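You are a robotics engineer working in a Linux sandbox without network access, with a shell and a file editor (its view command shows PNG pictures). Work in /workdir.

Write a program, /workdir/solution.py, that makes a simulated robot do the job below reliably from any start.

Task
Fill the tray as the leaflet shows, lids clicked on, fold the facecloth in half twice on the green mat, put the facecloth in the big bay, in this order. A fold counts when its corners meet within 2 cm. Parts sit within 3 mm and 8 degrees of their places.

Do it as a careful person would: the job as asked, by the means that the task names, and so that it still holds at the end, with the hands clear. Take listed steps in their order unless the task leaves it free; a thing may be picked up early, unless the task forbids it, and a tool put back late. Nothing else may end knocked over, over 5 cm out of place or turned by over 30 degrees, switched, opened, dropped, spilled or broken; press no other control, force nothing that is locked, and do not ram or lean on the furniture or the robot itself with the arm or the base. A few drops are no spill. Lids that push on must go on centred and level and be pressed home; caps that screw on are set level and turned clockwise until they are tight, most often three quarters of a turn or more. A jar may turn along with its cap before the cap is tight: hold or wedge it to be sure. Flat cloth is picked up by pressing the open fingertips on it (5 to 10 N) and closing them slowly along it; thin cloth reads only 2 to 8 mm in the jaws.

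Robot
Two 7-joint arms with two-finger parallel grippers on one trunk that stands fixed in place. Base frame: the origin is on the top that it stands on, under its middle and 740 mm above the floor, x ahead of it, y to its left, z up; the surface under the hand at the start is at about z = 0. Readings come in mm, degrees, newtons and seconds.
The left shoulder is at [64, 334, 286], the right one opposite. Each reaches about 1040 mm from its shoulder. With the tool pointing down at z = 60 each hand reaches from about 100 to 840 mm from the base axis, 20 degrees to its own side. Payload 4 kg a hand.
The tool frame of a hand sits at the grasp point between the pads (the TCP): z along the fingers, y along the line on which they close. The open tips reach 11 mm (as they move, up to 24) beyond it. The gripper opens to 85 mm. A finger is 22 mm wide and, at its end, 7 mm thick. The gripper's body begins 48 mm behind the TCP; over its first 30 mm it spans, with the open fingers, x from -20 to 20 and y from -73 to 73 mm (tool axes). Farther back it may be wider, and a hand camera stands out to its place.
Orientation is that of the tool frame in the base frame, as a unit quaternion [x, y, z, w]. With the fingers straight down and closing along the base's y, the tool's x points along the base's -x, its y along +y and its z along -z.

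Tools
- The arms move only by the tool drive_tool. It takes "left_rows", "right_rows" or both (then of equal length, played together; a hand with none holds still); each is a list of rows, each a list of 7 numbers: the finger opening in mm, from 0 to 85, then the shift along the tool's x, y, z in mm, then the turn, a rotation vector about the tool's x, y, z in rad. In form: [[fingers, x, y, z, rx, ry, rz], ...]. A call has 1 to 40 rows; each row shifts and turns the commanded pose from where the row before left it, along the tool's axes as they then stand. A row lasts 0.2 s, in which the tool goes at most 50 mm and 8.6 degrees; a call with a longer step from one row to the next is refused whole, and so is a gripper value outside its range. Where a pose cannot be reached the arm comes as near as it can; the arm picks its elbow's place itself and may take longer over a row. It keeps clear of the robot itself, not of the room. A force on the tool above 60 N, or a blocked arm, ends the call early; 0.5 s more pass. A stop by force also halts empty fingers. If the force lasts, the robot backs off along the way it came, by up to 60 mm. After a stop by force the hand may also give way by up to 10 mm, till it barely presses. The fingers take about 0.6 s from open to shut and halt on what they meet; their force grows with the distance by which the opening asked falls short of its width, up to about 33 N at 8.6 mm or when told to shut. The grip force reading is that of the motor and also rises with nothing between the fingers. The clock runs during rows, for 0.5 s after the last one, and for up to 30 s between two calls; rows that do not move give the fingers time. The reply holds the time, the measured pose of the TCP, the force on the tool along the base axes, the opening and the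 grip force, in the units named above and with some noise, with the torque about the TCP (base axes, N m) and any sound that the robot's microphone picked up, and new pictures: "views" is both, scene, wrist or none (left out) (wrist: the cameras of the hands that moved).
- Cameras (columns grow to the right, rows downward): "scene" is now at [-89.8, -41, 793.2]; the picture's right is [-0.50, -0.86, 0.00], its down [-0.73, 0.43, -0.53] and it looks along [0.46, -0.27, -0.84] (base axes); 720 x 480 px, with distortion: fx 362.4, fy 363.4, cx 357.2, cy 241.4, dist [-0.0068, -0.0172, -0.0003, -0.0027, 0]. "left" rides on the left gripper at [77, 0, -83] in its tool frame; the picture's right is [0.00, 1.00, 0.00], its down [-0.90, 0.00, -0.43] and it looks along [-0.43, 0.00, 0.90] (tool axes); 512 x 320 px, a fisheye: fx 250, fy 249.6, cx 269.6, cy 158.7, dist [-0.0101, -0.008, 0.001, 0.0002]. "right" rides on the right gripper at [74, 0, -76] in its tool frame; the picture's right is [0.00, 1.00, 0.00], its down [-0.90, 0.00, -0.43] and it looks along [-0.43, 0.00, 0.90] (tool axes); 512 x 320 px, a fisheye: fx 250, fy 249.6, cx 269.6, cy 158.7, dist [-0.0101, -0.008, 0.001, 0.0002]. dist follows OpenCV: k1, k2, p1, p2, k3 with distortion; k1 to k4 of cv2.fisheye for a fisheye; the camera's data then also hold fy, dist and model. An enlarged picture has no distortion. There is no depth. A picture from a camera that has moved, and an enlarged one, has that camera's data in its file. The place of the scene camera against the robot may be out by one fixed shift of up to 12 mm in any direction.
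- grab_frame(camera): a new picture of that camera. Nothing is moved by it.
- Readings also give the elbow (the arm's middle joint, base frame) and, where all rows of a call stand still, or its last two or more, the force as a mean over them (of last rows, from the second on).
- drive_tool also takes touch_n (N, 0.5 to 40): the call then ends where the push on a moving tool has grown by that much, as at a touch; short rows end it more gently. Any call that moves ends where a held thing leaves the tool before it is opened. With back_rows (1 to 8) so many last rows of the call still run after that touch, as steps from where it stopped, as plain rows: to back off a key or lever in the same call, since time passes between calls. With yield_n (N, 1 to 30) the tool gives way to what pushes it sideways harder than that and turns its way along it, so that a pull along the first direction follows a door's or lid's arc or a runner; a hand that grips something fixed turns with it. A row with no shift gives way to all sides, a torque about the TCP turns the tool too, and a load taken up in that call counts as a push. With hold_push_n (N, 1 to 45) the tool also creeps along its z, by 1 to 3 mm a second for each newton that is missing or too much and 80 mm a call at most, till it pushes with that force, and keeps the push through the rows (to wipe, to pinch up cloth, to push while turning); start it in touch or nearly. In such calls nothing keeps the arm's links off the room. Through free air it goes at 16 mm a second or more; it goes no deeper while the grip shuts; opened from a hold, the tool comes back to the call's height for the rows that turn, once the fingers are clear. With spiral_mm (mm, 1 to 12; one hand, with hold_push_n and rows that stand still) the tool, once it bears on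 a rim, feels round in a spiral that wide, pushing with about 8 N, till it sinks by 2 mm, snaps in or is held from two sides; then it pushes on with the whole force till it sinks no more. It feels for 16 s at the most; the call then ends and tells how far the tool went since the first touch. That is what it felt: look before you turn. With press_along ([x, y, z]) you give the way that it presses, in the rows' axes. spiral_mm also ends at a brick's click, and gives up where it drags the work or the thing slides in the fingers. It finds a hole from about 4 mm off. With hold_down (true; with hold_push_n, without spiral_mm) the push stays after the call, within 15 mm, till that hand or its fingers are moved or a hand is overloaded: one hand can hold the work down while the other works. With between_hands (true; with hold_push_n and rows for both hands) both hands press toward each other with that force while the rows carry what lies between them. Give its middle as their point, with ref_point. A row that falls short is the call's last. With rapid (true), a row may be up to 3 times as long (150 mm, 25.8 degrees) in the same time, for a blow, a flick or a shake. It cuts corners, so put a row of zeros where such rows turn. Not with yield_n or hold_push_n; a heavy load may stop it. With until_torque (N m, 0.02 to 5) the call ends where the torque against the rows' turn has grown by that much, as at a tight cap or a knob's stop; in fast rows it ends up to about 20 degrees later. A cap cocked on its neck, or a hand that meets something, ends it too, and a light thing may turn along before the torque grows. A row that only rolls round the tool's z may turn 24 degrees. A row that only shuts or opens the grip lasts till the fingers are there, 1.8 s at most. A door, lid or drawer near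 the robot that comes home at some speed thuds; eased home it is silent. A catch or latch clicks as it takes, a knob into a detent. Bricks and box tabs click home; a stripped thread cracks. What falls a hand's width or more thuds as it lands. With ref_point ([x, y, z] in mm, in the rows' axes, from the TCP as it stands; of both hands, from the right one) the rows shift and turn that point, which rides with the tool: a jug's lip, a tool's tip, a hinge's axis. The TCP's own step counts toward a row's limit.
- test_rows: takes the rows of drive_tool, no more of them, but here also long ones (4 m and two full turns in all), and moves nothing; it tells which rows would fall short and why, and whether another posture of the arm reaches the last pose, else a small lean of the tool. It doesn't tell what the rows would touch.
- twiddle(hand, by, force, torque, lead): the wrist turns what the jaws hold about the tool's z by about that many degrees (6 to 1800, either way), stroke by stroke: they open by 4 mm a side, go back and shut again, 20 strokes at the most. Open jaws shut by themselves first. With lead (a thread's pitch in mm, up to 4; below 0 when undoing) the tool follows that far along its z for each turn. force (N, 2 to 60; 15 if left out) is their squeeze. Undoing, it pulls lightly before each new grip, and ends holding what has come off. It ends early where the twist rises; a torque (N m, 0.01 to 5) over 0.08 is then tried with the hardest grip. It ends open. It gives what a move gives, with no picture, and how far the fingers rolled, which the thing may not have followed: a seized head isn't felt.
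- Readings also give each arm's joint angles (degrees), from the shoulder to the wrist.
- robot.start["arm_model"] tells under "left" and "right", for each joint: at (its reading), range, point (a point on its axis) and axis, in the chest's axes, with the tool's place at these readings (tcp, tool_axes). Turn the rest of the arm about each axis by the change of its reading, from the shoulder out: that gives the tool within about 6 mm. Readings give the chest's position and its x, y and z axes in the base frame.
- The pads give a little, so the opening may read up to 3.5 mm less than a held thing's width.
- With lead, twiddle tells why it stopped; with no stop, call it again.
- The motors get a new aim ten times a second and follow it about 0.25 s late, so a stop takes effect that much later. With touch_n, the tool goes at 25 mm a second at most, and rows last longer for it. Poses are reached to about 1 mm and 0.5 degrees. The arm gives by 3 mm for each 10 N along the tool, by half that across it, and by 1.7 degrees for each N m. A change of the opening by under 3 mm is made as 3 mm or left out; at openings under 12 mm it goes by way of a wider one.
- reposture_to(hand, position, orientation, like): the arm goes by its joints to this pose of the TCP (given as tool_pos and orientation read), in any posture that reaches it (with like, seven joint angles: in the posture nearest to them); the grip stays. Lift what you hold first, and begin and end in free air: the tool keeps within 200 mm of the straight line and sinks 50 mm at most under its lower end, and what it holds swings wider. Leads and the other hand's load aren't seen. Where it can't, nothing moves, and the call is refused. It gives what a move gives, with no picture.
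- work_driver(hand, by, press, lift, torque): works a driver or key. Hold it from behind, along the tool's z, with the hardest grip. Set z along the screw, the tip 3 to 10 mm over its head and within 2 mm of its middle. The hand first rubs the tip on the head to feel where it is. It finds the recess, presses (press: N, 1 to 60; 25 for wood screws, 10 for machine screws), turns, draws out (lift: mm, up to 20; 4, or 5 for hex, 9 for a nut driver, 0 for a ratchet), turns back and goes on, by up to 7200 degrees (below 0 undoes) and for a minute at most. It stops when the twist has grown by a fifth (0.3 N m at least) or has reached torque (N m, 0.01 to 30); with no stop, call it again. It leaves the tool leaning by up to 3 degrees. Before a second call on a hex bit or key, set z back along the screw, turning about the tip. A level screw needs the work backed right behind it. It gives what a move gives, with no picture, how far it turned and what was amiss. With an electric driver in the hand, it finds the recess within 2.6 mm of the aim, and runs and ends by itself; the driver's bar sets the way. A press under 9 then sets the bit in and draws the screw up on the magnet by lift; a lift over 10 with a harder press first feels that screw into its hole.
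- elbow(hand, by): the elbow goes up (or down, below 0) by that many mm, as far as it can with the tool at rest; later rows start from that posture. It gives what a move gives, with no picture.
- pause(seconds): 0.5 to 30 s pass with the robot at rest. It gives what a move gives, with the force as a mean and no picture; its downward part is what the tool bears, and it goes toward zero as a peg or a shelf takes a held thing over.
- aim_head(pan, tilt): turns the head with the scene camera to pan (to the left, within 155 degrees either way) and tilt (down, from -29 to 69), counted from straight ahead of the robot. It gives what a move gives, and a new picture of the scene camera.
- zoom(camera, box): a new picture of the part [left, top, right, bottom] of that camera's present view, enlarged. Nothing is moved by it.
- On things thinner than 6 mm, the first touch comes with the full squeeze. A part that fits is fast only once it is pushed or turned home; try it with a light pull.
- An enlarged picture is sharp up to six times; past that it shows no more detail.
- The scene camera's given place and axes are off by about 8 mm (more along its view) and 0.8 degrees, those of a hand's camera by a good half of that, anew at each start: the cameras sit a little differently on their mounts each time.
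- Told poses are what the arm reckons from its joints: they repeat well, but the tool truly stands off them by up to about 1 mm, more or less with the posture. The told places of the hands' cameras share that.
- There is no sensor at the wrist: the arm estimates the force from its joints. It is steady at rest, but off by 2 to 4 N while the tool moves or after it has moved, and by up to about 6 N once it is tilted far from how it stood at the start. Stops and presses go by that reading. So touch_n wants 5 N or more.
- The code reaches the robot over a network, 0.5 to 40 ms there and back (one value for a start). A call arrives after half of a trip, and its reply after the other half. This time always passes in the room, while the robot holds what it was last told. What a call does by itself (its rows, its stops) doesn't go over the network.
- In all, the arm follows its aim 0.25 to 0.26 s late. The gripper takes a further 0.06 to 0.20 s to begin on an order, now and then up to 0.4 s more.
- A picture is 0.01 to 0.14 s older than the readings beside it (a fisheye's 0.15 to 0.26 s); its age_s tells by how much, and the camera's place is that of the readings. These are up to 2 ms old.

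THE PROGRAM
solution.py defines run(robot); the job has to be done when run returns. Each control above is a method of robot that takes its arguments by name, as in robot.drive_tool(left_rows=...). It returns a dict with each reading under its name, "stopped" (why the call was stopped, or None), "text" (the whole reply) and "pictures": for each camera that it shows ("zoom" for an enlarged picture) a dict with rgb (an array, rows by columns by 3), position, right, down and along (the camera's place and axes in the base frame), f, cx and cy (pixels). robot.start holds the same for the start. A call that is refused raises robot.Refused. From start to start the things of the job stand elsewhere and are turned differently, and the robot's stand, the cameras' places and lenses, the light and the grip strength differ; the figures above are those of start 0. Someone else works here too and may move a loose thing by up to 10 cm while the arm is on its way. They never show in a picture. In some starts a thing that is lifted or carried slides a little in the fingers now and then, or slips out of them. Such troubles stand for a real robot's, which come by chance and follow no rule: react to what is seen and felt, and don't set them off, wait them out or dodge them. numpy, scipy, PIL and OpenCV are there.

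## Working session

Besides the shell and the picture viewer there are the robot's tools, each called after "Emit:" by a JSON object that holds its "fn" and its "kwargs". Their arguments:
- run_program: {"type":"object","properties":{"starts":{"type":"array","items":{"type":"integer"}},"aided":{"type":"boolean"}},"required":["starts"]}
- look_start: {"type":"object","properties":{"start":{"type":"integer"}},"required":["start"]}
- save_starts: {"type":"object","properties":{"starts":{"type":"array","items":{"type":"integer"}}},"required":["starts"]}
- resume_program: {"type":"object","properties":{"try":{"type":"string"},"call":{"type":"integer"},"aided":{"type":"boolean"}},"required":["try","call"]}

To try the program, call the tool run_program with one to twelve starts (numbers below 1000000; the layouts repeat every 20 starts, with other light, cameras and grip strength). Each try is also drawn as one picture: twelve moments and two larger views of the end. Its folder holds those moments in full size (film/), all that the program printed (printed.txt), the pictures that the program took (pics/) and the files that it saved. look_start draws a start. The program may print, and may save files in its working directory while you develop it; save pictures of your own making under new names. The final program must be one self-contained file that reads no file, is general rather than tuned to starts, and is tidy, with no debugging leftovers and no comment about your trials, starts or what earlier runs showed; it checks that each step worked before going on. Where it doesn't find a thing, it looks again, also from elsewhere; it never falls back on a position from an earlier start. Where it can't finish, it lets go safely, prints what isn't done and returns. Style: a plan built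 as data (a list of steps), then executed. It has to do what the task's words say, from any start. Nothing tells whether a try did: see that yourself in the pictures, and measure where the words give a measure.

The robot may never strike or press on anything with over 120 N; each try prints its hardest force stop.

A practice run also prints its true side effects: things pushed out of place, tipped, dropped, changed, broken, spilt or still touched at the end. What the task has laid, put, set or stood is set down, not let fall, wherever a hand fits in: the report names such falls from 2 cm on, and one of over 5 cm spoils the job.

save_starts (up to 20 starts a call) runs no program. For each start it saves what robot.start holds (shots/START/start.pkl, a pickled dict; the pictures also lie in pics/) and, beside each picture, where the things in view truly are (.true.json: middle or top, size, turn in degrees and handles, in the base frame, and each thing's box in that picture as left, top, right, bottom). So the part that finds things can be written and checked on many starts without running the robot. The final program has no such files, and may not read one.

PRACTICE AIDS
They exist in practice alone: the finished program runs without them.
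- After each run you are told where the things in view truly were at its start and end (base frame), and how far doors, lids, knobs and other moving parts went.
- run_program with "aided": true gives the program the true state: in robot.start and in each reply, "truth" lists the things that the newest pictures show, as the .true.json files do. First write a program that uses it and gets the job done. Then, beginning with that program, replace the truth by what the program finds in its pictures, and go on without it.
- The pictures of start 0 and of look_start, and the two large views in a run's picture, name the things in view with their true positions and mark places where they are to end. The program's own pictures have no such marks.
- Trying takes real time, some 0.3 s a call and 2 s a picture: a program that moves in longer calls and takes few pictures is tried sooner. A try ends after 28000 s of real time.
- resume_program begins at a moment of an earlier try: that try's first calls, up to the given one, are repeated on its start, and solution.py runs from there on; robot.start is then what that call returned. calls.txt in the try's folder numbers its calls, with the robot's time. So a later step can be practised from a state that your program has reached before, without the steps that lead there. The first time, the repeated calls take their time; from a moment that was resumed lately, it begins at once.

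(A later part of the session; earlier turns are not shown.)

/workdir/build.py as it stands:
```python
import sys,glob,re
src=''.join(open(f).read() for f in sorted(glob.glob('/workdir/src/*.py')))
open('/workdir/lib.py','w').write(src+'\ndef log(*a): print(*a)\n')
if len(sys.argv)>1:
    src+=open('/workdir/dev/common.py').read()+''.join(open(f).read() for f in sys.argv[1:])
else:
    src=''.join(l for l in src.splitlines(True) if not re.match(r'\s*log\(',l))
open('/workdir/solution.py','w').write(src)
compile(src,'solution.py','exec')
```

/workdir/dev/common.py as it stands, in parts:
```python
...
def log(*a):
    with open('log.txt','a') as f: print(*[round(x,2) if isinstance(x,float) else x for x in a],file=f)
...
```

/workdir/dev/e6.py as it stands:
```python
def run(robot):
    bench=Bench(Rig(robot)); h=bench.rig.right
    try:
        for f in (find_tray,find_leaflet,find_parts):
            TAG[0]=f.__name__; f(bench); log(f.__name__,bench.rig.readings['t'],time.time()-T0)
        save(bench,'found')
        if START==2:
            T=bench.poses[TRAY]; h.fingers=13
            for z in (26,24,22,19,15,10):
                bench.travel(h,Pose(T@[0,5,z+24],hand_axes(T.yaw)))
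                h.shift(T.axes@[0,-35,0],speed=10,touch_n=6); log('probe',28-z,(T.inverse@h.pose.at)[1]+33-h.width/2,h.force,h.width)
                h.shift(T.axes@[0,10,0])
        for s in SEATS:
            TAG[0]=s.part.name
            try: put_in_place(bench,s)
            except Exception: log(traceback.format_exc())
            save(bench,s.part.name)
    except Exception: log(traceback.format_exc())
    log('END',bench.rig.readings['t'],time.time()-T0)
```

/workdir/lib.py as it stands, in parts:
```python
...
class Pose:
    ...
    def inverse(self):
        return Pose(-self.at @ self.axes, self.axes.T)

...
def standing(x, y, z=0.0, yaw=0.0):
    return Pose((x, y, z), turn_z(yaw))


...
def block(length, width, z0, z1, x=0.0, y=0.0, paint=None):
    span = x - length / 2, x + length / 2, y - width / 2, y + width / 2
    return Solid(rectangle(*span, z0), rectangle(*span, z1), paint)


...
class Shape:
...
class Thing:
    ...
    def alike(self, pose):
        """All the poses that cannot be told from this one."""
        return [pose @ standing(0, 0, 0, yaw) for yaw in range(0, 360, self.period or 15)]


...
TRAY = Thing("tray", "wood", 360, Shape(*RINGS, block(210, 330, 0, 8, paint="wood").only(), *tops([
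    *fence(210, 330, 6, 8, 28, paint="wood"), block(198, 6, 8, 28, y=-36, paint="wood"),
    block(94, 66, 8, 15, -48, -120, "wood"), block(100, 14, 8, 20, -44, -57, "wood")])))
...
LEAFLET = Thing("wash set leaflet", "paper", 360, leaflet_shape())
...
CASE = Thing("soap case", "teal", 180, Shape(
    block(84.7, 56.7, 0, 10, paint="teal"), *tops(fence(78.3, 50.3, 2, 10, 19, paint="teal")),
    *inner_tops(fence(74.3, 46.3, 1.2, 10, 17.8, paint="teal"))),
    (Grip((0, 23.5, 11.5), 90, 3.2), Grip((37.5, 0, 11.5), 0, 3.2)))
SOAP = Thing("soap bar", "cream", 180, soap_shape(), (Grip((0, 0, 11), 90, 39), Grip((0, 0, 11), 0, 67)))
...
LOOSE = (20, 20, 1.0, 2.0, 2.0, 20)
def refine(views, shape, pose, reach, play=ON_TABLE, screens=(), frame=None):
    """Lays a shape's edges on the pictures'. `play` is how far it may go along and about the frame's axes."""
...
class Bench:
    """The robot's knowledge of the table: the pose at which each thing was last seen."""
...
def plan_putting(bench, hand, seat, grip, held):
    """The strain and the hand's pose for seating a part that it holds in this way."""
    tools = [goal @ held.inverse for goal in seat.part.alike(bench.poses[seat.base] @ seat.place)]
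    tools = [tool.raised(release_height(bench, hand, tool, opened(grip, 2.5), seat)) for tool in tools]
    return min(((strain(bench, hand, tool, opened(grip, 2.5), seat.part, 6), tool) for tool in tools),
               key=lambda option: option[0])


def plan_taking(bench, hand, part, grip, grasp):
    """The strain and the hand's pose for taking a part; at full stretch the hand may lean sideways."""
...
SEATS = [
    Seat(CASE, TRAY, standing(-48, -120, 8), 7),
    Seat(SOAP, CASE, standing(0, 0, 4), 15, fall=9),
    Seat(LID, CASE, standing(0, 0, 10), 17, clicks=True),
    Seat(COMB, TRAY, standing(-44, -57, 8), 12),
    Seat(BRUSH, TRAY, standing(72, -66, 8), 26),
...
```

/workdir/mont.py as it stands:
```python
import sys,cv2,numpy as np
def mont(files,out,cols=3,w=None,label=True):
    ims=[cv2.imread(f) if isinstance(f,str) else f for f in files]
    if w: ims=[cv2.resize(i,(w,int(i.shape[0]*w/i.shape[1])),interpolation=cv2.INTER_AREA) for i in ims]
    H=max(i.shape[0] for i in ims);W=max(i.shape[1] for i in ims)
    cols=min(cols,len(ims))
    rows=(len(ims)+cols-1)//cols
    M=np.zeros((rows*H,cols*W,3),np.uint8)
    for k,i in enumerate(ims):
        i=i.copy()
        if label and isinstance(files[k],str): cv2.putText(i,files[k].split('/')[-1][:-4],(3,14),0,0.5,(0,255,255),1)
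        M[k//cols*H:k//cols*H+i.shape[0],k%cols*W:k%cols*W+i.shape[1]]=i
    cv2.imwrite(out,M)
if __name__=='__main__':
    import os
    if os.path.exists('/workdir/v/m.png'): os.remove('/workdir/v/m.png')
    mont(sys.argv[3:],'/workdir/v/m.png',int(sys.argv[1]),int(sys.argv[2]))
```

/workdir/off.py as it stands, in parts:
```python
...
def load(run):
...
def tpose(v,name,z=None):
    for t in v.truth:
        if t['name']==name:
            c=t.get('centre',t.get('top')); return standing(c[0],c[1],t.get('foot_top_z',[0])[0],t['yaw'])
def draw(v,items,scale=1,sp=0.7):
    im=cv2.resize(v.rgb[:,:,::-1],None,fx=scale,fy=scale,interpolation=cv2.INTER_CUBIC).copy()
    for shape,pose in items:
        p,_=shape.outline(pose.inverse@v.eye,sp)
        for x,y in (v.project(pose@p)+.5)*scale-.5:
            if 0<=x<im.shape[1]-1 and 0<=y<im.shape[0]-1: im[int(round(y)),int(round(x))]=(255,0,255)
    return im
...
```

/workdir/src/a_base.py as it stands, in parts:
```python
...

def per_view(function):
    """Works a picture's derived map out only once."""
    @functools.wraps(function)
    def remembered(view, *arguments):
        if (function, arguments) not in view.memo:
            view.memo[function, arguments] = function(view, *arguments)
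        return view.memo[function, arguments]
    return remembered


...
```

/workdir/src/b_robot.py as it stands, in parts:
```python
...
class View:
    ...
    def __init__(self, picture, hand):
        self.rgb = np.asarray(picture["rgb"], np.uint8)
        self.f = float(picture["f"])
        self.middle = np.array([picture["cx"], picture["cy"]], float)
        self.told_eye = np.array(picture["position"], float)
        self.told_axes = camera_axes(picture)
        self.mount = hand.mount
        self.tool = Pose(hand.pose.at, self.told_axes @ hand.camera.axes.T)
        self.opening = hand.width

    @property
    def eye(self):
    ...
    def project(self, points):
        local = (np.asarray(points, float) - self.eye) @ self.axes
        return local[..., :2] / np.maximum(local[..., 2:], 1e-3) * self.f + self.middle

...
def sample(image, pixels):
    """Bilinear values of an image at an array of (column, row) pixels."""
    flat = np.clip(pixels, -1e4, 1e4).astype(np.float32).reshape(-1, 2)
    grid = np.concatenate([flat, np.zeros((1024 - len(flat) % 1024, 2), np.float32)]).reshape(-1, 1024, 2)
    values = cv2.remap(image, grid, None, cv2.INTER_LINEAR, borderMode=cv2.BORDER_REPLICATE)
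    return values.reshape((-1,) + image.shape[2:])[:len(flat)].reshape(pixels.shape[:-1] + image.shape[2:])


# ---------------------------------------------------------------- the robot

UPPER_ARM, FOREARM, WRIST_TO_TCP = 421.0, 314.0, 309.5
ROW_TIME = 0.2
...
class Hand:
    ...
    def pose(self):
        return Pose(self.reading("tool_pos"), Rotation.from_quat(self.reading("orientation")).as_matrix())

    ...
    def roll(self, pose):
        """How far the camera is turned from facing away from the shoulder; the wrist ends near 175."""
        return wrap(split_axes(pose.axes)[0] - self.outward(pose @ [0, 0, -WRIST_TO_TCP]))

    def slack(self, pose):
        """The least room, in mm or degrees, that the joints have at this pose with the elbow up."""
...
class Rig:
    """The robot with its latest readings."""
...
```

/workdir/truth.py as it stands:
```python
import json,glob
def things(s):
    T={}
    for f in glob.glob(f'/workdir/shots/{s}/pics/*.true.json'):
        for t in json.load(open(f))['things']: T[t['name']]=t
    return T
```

```bash
cd /workdir && python3 - <<'E'
a=open('src/a_base.py').read(); b=open('src/b_robot.py').read()
i=a.index("\n\ndef per_view"); tail=a[i:]; a=a[:i]
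j=b.index("\n\n# ---------------------------------------------------------------- the robot")
pic=b[:j].replace('''        self.mount = hand.mount
''','''        self.mount, self.table_tint = hand.mount, hand.table_tint
''').replace('''        self.opening = hand.width
''','''        self.opening = hand.width
        self.memo = {}
''')
open('src/a_base.py','w').write(a); open('src/a_pictures.py','w').write(pic+tail); open('src/b_robot.py','w').write(b[j:])
E
python3 build.py dev/e6.py; python3 -m pyflakes solution.py; wc -l src/*; grep -n "table_tint" src/a_pictures.py
```

```text
  107 src/a_base.py
  108 src/a_pictures.py
  168 src/b_robot.py
  249 src/c_shapes.py
  235 src/d_fit.py
  155 src/e_bench.py
  193 src/f_parts.py
 1215 total
14:        self.mount, self.table_tint = hand.mount, hand.table_tint
98:    return tints(view.rgb) - view.table_tint.astype(np.float32)
python3.13: No module named pyflakes
```

Emit:
{"fn": "run_program", "kwargs": {"starts": [2], "aided": true}}

```text
start 2: the program ran to its end; ended at 365 s after 195 calls; force stops 0; side effects: toothpaste on the floor; picture: runs/011_start2/film.png
truly, at the start (base frame, mm): soap case middle [435.0, -702.0, 10.0], turned -146.0 degrees; soap bar middle [595.0, -874.0, 12.0], turned -51.0 degrees; pocket comb middle [631.0, -599.0, 25.0], turned 48.0 degrees; toothbrush middle [572.0, -666.0, 68.0], turned -42.0 degrees; toothpaste tube middle [609.0, -502.0, 45.0], turned -21.0 degrees; balm stick middle [707.0, -724.0, 26.0], turned 53.0 degrees; soap case lid middle [552.0, -564.0, 11.0], turned -145.0 degrees; toothbrush cap middle [698.0, -651.0, 32.0], turned 70.0 degrees; balm cap middle [490.0, -610.0, 11.0], turned 170.0 degrees; facecloth middle [112.0,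 -214.0, 21.0], its own corners [[109.0, -142.0, 18.0], [152.0, -211.0, 2.0], [170.0, -147.0, 3.0], [-18.0, -282.0, 5.0]], 24% lying open; green mat top [173.0, -251.0, 0.0], turned -45.0 degrees; big bay top [444.0, -440.0, 8.0], turned -45.0 degrees; tray middle [400.0, -484.0, 17.0], turned -45.0 degrees; wash set leaflet middle [668.0, -296.0, 133.0], turned -46.0 degrees; brush holder middle [613.0, -619.0, 15.0], turned -42.0 degrees
truly, at the end (base frame, mm): soap case middle [285.0, -532.0, 22.0], turned 135.0 degrees; soap bar middle [283.0, -535.0, 27.0], turned -45.0 degrees; pocket comb middle [631.0, -599.0, 25.0], turned 48.0 degrees; toothbrush middle [343.0, -611.0, 30.0], turned -178.0 degrees; toothpaste tube middle [237.0, -880.0, -731.0], turned 34.0 degrees; balm stick middle [312.0, -583.0, 17.0], turned 135.0 degrees; soap case lid middle [284.0, -533.0, 36.0], turned 135.0 degrees; toothbrush cap middle [404.0, -581.0, 66.0], turned -25.0 degrees; balm cap middle [350.0, -576.0, 31.0], turned 165.0 degrees; facecloth middle [112.0, -214.0, 21.0], its own corners [[109.0, -142.0, 18.0], [152.0, -211.0, 2.0], [170.0, -147.0, 3.0], [-18.0, -282.0, 5.0]], 24% lying open; green mat top [173.0, -251.0, 0.0], turned -45.0 degrees; big bay top [439.0, -446.0, 8.0], turned -45.0 degrees; tray middle [394.0, -490.0, 17.0], turned -45.0 degrees; brush holder middle [613.0, -619.0, 15.0], turned -42.0 degrees; wash set leaflet middle [668.0, -296.0, 133.0], turned -46.0 degrees
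```

```bash
cd /workdir && cut -c1-200 runs/011_start2/log.txt | tr -s ' '
```

```text
spot tray [(array([ 401.2, -484.8]), -45, 0.75), (array([ 403.8, -486.3]), 134, 0.59), (array([ 401.3, -399.7]), -135, 0.47)]
spot tray [(array([ 401.1, -484.7]), -45, 0.77), (array([ 407.1, -486.1]), 133, 0.59), (array([ 403.1, -393.2]), -137, 0.46)]
mount [-1.7 2.7 3.4 0.2 0.1 0.1] 0.72 [ 399.1 -483.9 0. ] -44.9 [ 4.9 17.5 497.1]
find_tray 29.2 36.06
spot wash set leaflet [(array([ 696.7, -369.9]), 128, 0.45), (array([ 789.4, -209.5]), 136, 0.54), (array([ 665.6, -299. ]), -45, 0.46)]
find_leaflet 35.5 61.8
spot brush holder [(array([ 613.2, -618.2]), -42, 0.63), (array([ 613.9, -617.5]), 138, 0.6), (array([ 670. , -555.1]), 138, 0.39)]
spot soap case [(array([ 438.1, -700.3]), 32, 0.77), (array([ 546. , -561.2]), 34, 0.57), (array([ 562.3, -544.1]), 125, 0.49)]
spot soap case lid [(array([ 552.2, -563. ]), 35, 0.79), (array([ 555.3, -543.7]), 126, 0.5), (array([ 529.4, -579.1]), 35, 0.45)]
spot toothbrush cap [(array([ 697.9, -649.9]), 16, 0.8), (array([ 656.4, -378.3]), -6, 0.15), (array([ 788. , -397.8]), 1, 0.07)]
spot toothpaste tube [(array([ 608. , -500.4]), 162, 0.64), (array([ 608. , -500.3]), -18, 0.64), (array([ 608.4, -500.2]), 103, 0.5)]
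spot balm stick [(array([ 707.4, -722.7]), 4, 0.58), (array([ 489.5, -609.7]), -6, 0.45), (array([ 735.1, -412.1]), -6, 0.43)]
spot balm cap [(array([ 489.4, -609.5]), -8, 0.71), (array([ 668.8, -381.1]), -4, 0.33), (array([ 643.5, -345.1]), 0, 0.26)]
spot soap bar [(array([ 595. , -872.8]), 129, 0.66), (array([ 592.4, -891.9]), 37, 0.42), (array([ 556.6, -366.2]), 135, 0.41)]
find_parts 66.6 118.48
 # 28 stopped in row 16 (right hand) : the force on the tool changed by as much as was asked; the commanded pose now lies on the row's line, as far along as the tool got
probe 2 5.55 [-0.1 1.9 5.6] 12.8
probe 4 -2.06 [ 2.7 2.4 -0.3] 13.6
 # 34 stopped in row 17 (right hand) : the force on the tool changed by as much as was asked; the commanded pose now lies on the row's line, as far along as the tool got
probe 6 4.07 [2.1 2.8 0.8] 12.8
 # 37 stopped in row 15 (right hand) : the force on the tool changed by as much as was asked; the commanded pose now lies on the row's line, as far along as the tool got
probe 9 9.23 [2.8 2.2 0.1] 12.8
 # 40 stopped in row 17 (right hand) : the force on the tool changed by as much as was asked; the commanded pose now lies on the row's line, as far along as the tool got
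probe 13 7.32 [1.6 2.5 0.3] 12.8
 # 43 stopped in row 16 (right hand) : the force on the tool changed by as much as was asked; the commanded pose now lies on the row's line, as far along as the tool got
probe 18 6.19 [2.6 0.3 0. ] 12.8
soap case 44 133.0
 grasp 6.3 (0, 23.5, 11.5) lean 0.0 roll 75.77
 measure soap case 0.74 d[-3. -1.8 -0. ] r[-0. -0. 1.7] TRUE[ 0.1 -0.1 -0.5] yaw -0 tilt 0/0
 grasp 3.63 (0, 23.5, 11.5) lean 0.0 roll 77.97
 measure soap case 0.71 d[ 0. -0.1 -0. ] r[ 0. -0. 0.] TRUE[ 0.2 -0.2 -0.5] yaw -0 tilt 0/0
 in hand 2.9 0.66 0.62 d[-0.7 0.1 0.1] r[ 0.2 -0.3 -0.2] d[-4.5 -0.2 -0.5] r[ 0.5 -8.1 0.1] TRUE[-0.5 0.7 -0.1] yaw -0 tilt 0/1
 # 57 stopped in row 2 (right hand) : the force on the tool changed by as much as was asked; the commanded pose now lies on the row's line, as far along as the tool got
 down True 0.0 [0.9 0.4 7.1] [-0.9 0.2 2. ]
 measure soap case 0.64 d[ 2. 2.4 -0.8] r[-1.8 2.3 0.1] TRUE[-1.2 0.6 -5.3] yaw 0 tilt 9/3
soap bar 61 157.5
 grasp 62.71 (0, 0, 11) lean 9.0 roll 84.28
 measure soap bar 0.57 d[-0.4 -1.3 -0. ] r[ 0. -0. 0.1] TRUE[-0.5 -0.2 -0.4] yaw 0 tilt 0/0
 grasp 59.99 (0, 0, 11) lean 9.0 roll 84.48
 measure soap bar 0.52 d[ 0.1 -0.2 -0. ] r[ 0. -0. 0.] TRUE[-0.3 -0.4 -0.4] yaw 0 tilt 0/0
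 in hand 67.5 0.53 0.56 d[ 1.4 0.3 -0.6] r[-0.4 -1.2 -1.6] d[-2.3 0.5 -0.5] r[ -0.9 -26.1 -2.2] TRUE[ 2.5 -0.1 4.2] yaw 2 tilt 6/4
 # 74 stopped in row 2 (right hand) : the force on the tool changed by as much as was asked; the commanded pose now lies on the row's line, as far along as the tool got
 down True 5.0 [ 0.7 -0.4 14.1] [0.3 2. 1.9]
 measure soap bar 0.67 d[-2.5 -3. 4.8] r[-3.4 4.1 -0.5] TRUE[0.3 0.5 0.6] yaw -0 tilt 9/8
soap case lid 78 187.8
 grasp 11.5 (0, 0, 11) lean 4.0 roll 58.65
 measure soap case lid 0.74 d[-0.1 -1.1 -0. ] r[0. 0. 0.1] TRUE[ 0.2 -0.1 -0.1] yaw 0 tilt 0/0
 grasp 9.29 (0, 0, 11) lean 0.0 roll 60.89
 measure soap case lid 0.72 d[ 0.1 0.1 -0. ] r[ 0. 0. -0.] TRUE[ 0.2 0.1 -0.1] yaw 0 tilt 0/0
 in hand 56.8 0.66 0.66 d[-0.4 0.3 0.6] r[ 0.2 -0.2 -0. ] d[ -6. 0.1 -19.2] r[ -0. -26.7 0.1] TRUE[-0.4 -0.5 0. ] yaw 0 tilt 3/3
 # 91 stopped in row 3 (right hand) : the force on the tool changed by as much as was asked; the commanded pose now lies on the row's line, as far along as the tool got
 down True 0.0 [ 0.4 -0.5 11.7] [0.3 0.6 4.3]
 press [ 0.5 -2.1 8.2] [-2.7 -1.5 26.6]
 measure soap case lid 0.61 d[-2.1 -1.4 0.1] r[ 0.4 -0.6 0.2] TRUE[-3. -0.4 -7.7] yaw 0 tilt 9/2
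pocket comb 96 215.8
 grasp 27.84 (0, 0, 17) lean 0.0 roll 73.3
 measure pocket comb 0.44 d[1.8 1.6 0.6] r[-0. 0.7 0.3] TRUE[2.2 2.6 0.6] yaw 0 tilt 0/1
 FAILED TRUE[-631. 599. -8.] yaw -48 tilt 0/0
toothbrush 98 220.1
 grasp 2.38 (0, 0, 90) lean 0.0 roll 81.32
 measure toothbrush 0.68 d[-0.5 -2. 0.2] r[-0.5 0.5 0.6] TRUE[-0.1 0.2 -0.3] yaw 1 tilt 0/1
 grasp 2.14 (0, 0, 90) lean 0.74 roll 81.56
 measure toothbrush 0.67 d[-0.1 0.1 0. ] r[-0. -0. -1.1] TRUE[-0.2 0.4 -0.3] yaw -0 tilt 0/1
 in hand 9.9 0.58 0.56 d[ 0.2 -0.7 0. ] r[0.3 0. 0.3] d[-15.8 -0.8 -4.5] r[ 0.4 -17. 0.2] TRUE[0.2 0.6 0.2] yaw 0 tilt 1/0
 # 112 stopped in row 2 (right hand) : the force on the tool changed by as much as was asked; the commanded pose now lies on the row's line, as far along as the tool got
 down True 0.0 [ 0. 0.2 26.4] [1.9 0.2 0.4]
 measure toothbrush 0.0 d[-0.2 2.6 0.1] r[ 0.7 -0.5 -1.2] TRUE[59.8 34.4 35.6] yaw 143 tilt 75/1
toothbrush cap 116 243.2
 grasp 0.72 (0, 0, 36) lean 0.0 roll 57.82
 measure toothbrush cap 0.7 d[ 0. -1.2 -0. ] r[0. 0. 4.7] TRUE[-0.1 -0.1 -0.2] yaw 0 tilt 0/0
 grasp 0.28 (0, 0, 36) lean 0.0 roll 62.6
 measure toothbrush cap 0.69 d[ 0.1 0. -0. ] r[-0. 0. -4.5] TRUE[ 0.1 -0.1 -0.2] yaw 0 tilt 0/0
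 in hand 24.0 0.73 0.73 d[-0.5 1.2 -0.3] r[-0.5 -0.4 0. ] d[-1.6 1. 2.7] r[-0.2 2.2 -0.3] TRUE[-1. -0.7 -0. ] yaw 0 tilt 0/0
 down False 0.0 [-0.5 0.3 -3.6] [0. 1.7 2.3]
 press [ 0. -0.3 -35.3] [-4.6 0.7 26.1]
 measure toothbrush cap 0.39 d[ 1. -0.5 -0.4] r[ -1.8 -1.7 -18.9] TRUE[-0.3 0.1 33.5] yaw 0 tilt 0/2
toothpaste tube 137 276.5
 grasp 21.79 (0, 0, 55) lean 0.0 roll -1.09
 measure toothpaste tube 0.58 d[ 0.1 -1.4 0. ] r[ 0. -0. -2.5] TRUE[-0.8 0.3 0. ] yaw 0 tilt 0/0
 grasp 21.18 (0, 0, 55) lean 0.0 roll -3.46
 measure toothpaste tube 0.52 d[-0.1 0. 0. ] r[ 0. -0. 0.] TRUE[-0.9 0.3 0. ] yaw 0 tilt 0/0
 in hand 15.6 0.45 0.41 d[ 0.4 0.2 -0.1] r[0.2 0. 0.3] d[-10.9 -0.3 -23.5] r[ 0.2 -25.8 0.5] TRUE[-0.9 -0.1 1. ] yaw -0 tilt 1/1
 # 150 stopped in row 2 (right hand) : the force on the tool changed by as much as was asked; the commanded pose now lies on the row's line, as far along as the tool got
 down True 0.0 [ 0.9 -0.2 15.1] [0.9 0. 0.2]
 # 153 heard : thud
 measure toothpaste tube 0.03 d[-0.7 -3.2 0. ] r[0.6 1.7 5.9] TRUE[120.5 248.1 784. ] yaw -73 tilt 98/2
balm stick 154 302.5
 grasp 8.3 (0, 0, 18) lean 8.0 roll 6.0
 measure balm stick 0.64 d[-1. -1.6 -0. ] r[ 0. -0. 2.4] TRUE[-0.5 -0.3 -0. ] yaw -0 tilt 0/0
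 grasp 8.2 (0, 0, 18) lean 8.0 roll 8.74
 measure balm stick 0.62 d[-0.1 0.1 0. ] r[ 0. -0. -3.9] TRUE[-0.7 -0.2 -0. ] yaw 0 tilt 0/0
 in hand 16.7 0.56 0.57 d[-0.5 0.5 0.3] r[-0.1 0.5 -0. ] d[-0.7 0.5 0.7] r[-0.1 0.8 0. ] TRUE[-1. 0.7 -0.6] yaw 0 tilt 0/0
 # 170 stopped in row 2 (right hand) : the force on the tool changed by as much as was asked; the commanded pose now lies on the row's line, as far along as the tool got
 down True 0.0 [-0.2 0.5 10.8] [ 0.6 -0.7 1.4]
 measure balm stick 0.08 d[-4. -1.3 0. ] r[ 0.5 -1.2 -5.3] TRUE[33.2 5.5 17. ] yaw -0 tilt 90/1
balm cap 174 333.6
 grasp 8.38 (0, 0, 5) lean 0.0 roll -4.85
 measure balm cap 0.72 d[-0.2 -0.9 0. ] r[ 0. -0. -1.3] TRUE[-0.8 -0.3 -0.3] yaw -0 tilt 0/0
 grasp 8.39 (0, 0, 5) lean 0.0 roll -6.1
 measure balm cap 0.65 d[-0.1 0. 0. ] r[ 0. 0. -0.5] TRUE[-0.9 -0.3 -0.3] yaw 0 tilt 0/0
 in hand 18.0 0.57 0.59 d[ 0.6 -0.1 0.1] r[ 0.1 -0.8 0.6] d[-0.7 0.3 3.1] r[0.3 5.1 0. ] TRUE[0.1 0.1 0.3] yaw 0 tilt 0/1
 down False 0.0 [ 0.7 -0.1 -3.4] [ 0.2 -0.5 0. ]
 press [ 0.5 -0.2 -20.6] [-2.1 3.5 29.3]
 measure balm cap 0.4 d[-0.1 0.1 -0.3] r[-0.7 1. 6.1] TRUE[-0.1 0.3 20.4] yaw -0 tilt 0/1
END 365.3 564.57
```

```bash
cd /workdir
cat > t3.py <<'E'
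from off import *
V=load('011_start2')
print([(i,v.n,v.tag[:9],round(v.opening)) for i,v in enumerate(V) if i>6])
sel=[V[7],V[8]]+[V[i] for i in (15,19,23,25,28,32,36,40,44,20)]
ims=[draw(v,[(LEAFLET.shape,standing(668,-296,0,-46))] if k<2 else []) for k,v in enumerate(sel)]
mont(ims,'v/m.png',4,480)
E
python3 t3.py
```

```text
[(7, 16, 'find_leaf', 85), (8, 18, 'find_leaf', 85), (9, 20, 'find_part', 85), (10, 22, 'find_part', 85), (11, 24, 'find_part', 85), (12, 26, 'find_part', 85), (13, 46, 'soap case', 53), (14, 48, 'soap case', 15), (15, 53, 'soap case', 3), (16, 61, 'soap case', 60), (17, 63, 'soap bar', 85), (18, 65, 'soap bar', 79), (19, 71, 'soap bar', 68), (20, 78, 'soap bar', 60), (21, 80, 'soap case', 85), (22, 82, 'soap case', 69), (23, 88, 'soap case', 57), (24, 96, 'soap case', 62), (25, 98, 'pocket co', 54), (26, 100, 'toothbrus', 59), (27, 102, 'toothbrus', 21), (28, 108, 'toothbrus', 10), (29, 116, 'toothbrus', 60), (30, 118, 'toothbrus', 74), (31, 120, 'toothbrus', 36), (32, 128, 'toothbrus', 24), (33, 137, 'toothbrus', 60), (34, 139, 'toothpast', 64), (35, 141, 'toothpast', 26), (36, 146, 'toothpast', 16), (37, 154, 'toothpast', 60), (38, 156, 'balm stic', 67), (39, 158, 'balm stic', 29), (40, 166, 'balm stic', 17), (41, 174, 'balm stic', 60), (42, 176, 'balm cap', 68), (43, 178, 'balm cap', 30), (44, 186, 'balm cap', 18), (45, 195, 'balm cap', 60)]
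```

View /workdir/v/m.png

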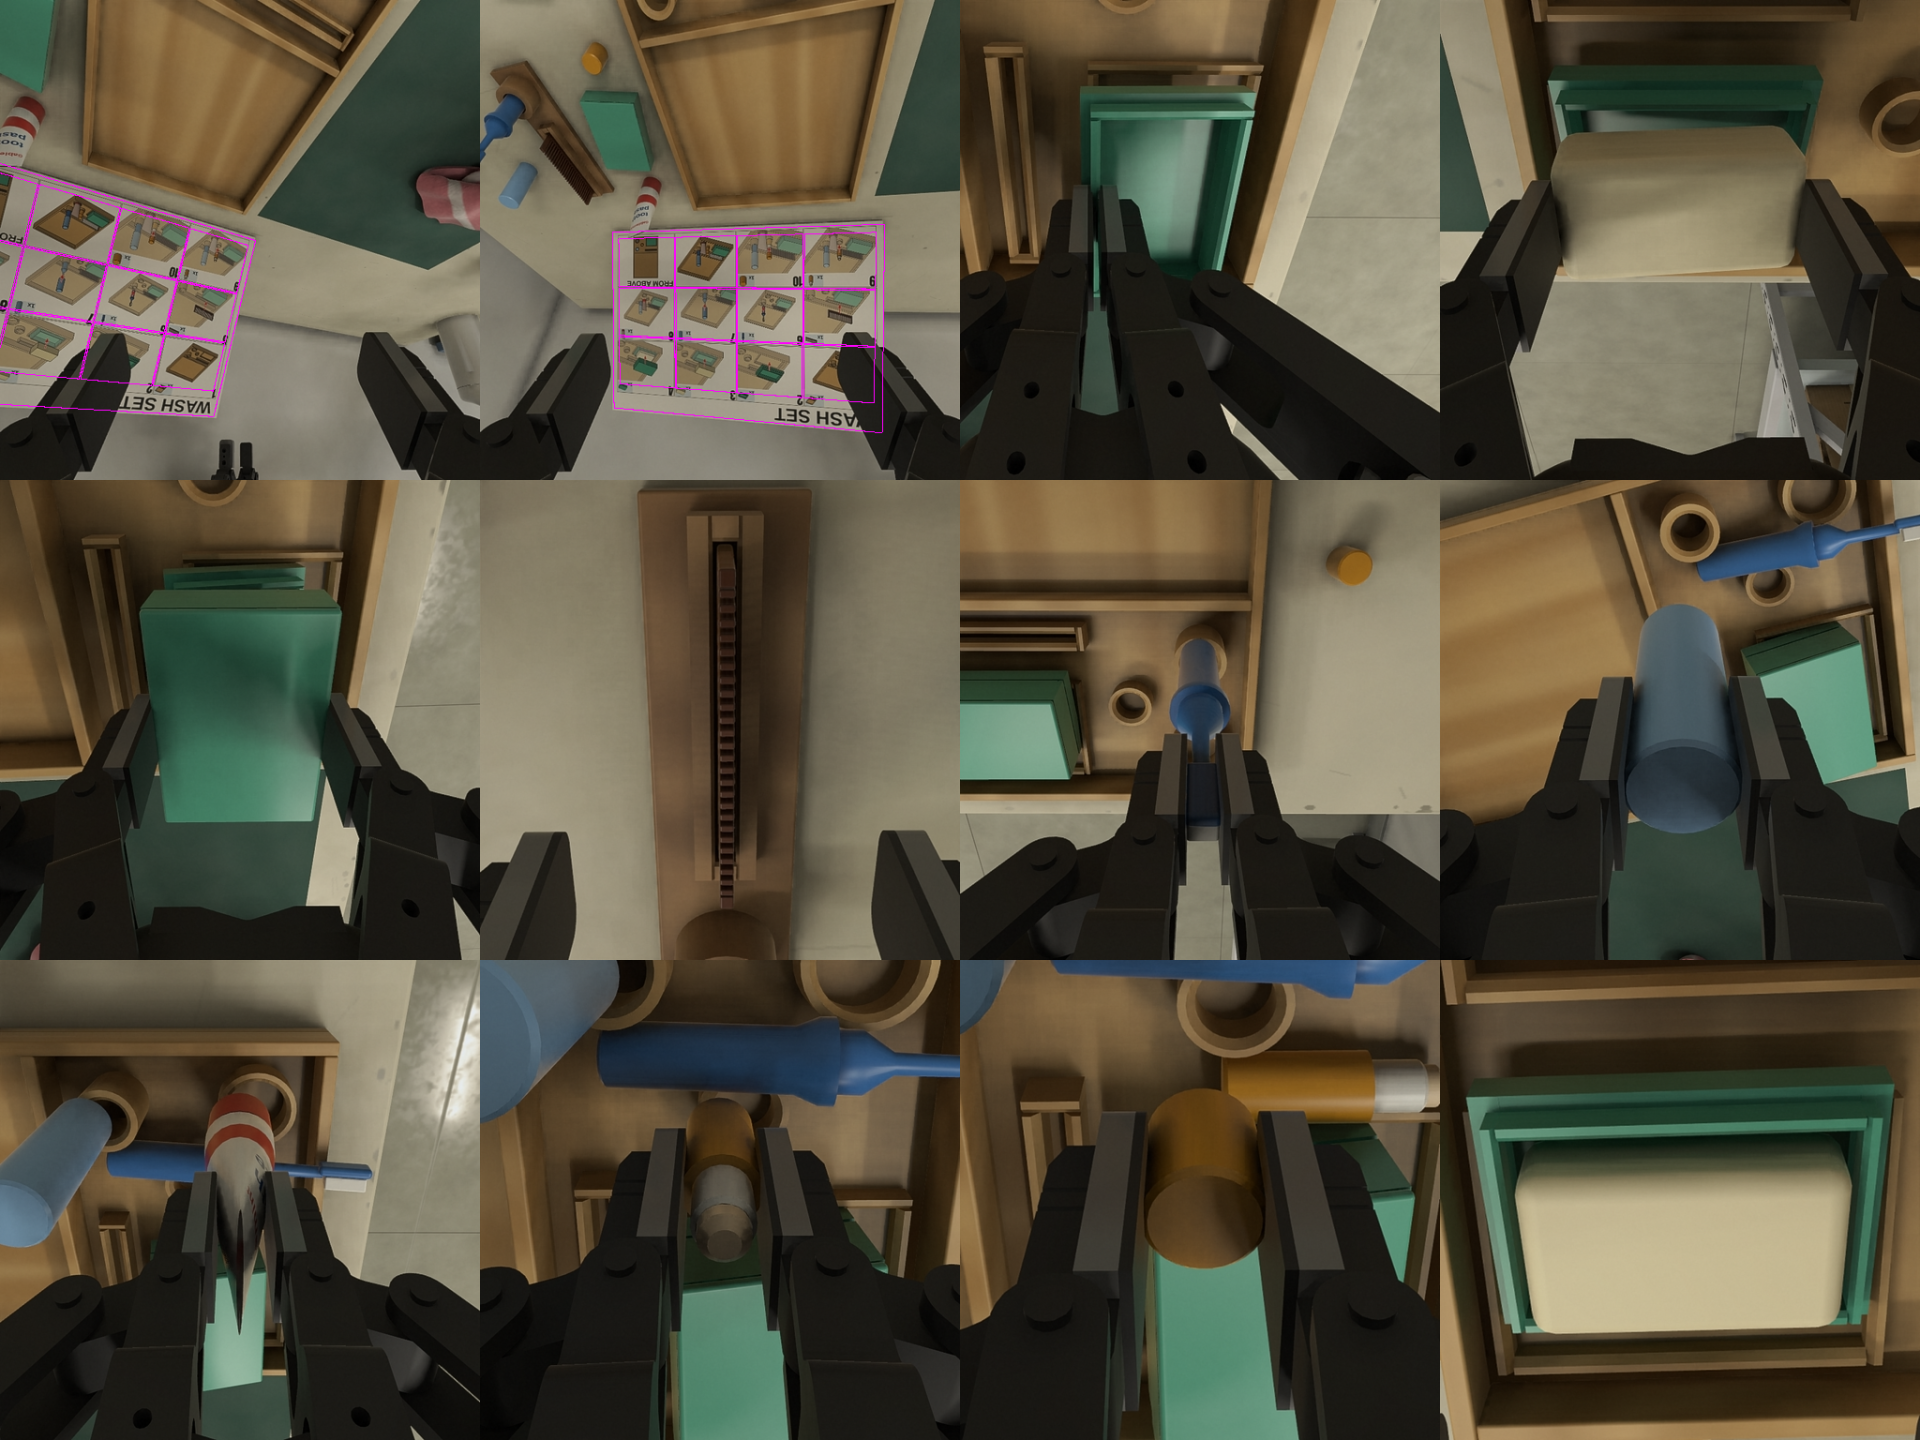

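```bash
cd /workdir && cat > t3.py <<'E'
from fitdims import *
from truth import things
class R:
    start=pickle.load(open('shots/2/start.pkl','rb'))
b=Bench(Rig(R)); h=b.rig.right
b.poses[TRAY]=standing(400,-484,0,-45); b.poses[CASE]=b.poses[TRAY]@SEATS[0].place; b.poses[SOAP]=standing(595,-874,0,-51)
g=SOAP.grips[0]
for p in (0,-8,-12):
    gr=g.pose(p,False); c,t=plan_putting(b,h,SEATS[1],g,gr.inverse); print(p,c,t.at,h.slack(t),h.roll(t),plan_taking(b,h,SOAP,g,gr)[0],[h.slack(P@gr) for P in SOAP.alike(b.poses[SOAP])])
print(h.shoulder)
o=[]
for s in range(20):
    T=things(s)
    if 'brush holder' in T:
        H=standing(*T['brush holder']['centre'][:2],0,T['brush holder']['yaw']); o.append([*(H.inverse@T['pocket comb']['centre'])[:2],*(H.inverse@T['toothbrush']['centre'])[:2]])
print(np.mean(o,0),np.std(o,0))
M=pickle.load(open('mounts.pkl','rb')); O=[]
base=Shape(block(43.6,169.4,0,8))
for s in [1,2,5,8,9,14]:
    V=load(f'006_start{s}'); V[0].mount[:]=M[s]
    vs=[v for v in V if v.tag in('pocket comb','toothbrush')]; p=refine(vs,base,tpose(vs[0],'brush holder'),2); O+=[(v,p) for v in vs]
def sweep(name,f,rs):
    zs=np.arange(6,44,.25)
    a=np.array([np.mean([np.abs(np.gradient(sample(np.log(v.rgb[:,:,0].astype(np.float32)+10),v.project(T@f(rs,z))).mean(0),rs))**.5 for v,T in O],0) for z in zs])
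    mx=(a==ndimage.maximum_filter(a,(15,15)))
    idx=sorted(zip(*np.nonzero(mx)),key=lambda i:-a[i])[:7]
    print(name,[(round(float(rs[j]),1),float(zs[i]),round(float(a[i,j]),2)) for i,j in idx])
def lx(y0,y1): return lambda rs,z: np.dstack(np.meshgrid(rs,np.linspace(y0,y1,18))+(np.full((18,len(rs)),z),))
def ly(xs): return lambda rs,z: np.dstack(np.meshgrid(rs,np.array(xs,float))[::-1]+(np.full((len(xs),len(rs)),z),))
sweep('x',lx(0,60),np.arange(-12,12,.1)); sweep('y1',ly([-7,-6,6,7]),np.arange(68,84,.1)); sweep('y0',ly([-7,-6,6,7]),np.arange(-30,-14,.1))
E
python3 t3.py
```

```text
0 19.787111111111138 [ 281.21 -534.91   50.58] 7.038527171706363 -2.2027836900689692 inf [-36.196795863652255, -36.196795863652255]
-8 inf [ 278.98 -532.69   51.97] -6.9429373550556335 -2.601255668456872 4.280848490118176 [9.81977626103685, -81.943481816847]
-12 inf [ 277.89 -531.59   52.25] -19.359224650146132 -2.856418941704021 4.27505661908099 [32.71934725316032, -104.40563983934067]
[  59.9 -330.   286. ]
[  0.    27.04   0.02 -61.85] [0.43 0.25 0.67 0.35]
x [(4.5, 20.25, 0.79), (3.1, 16.0, 0.79), (1.6, 12.0, 0.61), (-0.0, 8.0, 0.59), (-0.9, 43.75, 0.57), (-1.0, 6.0, 0.55), (-3.2, 15.5, 0.53)]
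y1 [(80.5, 19.75, 0.41), (81.2, 22.25, 0.41), (79.0, 15.5, 0.4), (77.5, 10.5, 0.35), (81.9, 14.75, 0.34), (76.4, 6.75, 0.32), (77.9, 22.0, 0.32)]
y0 [(-26.0, 18.5, 0.54), (-18.1, 6.75, 0.38), (-26.1, 8.75, 0.36), (-14.4, 6.25, 0.36), (-14.9, 8.5, 0.35), (-24.4, 6.0, 0.34), (-24.9, 13.0, 0.32)]
```

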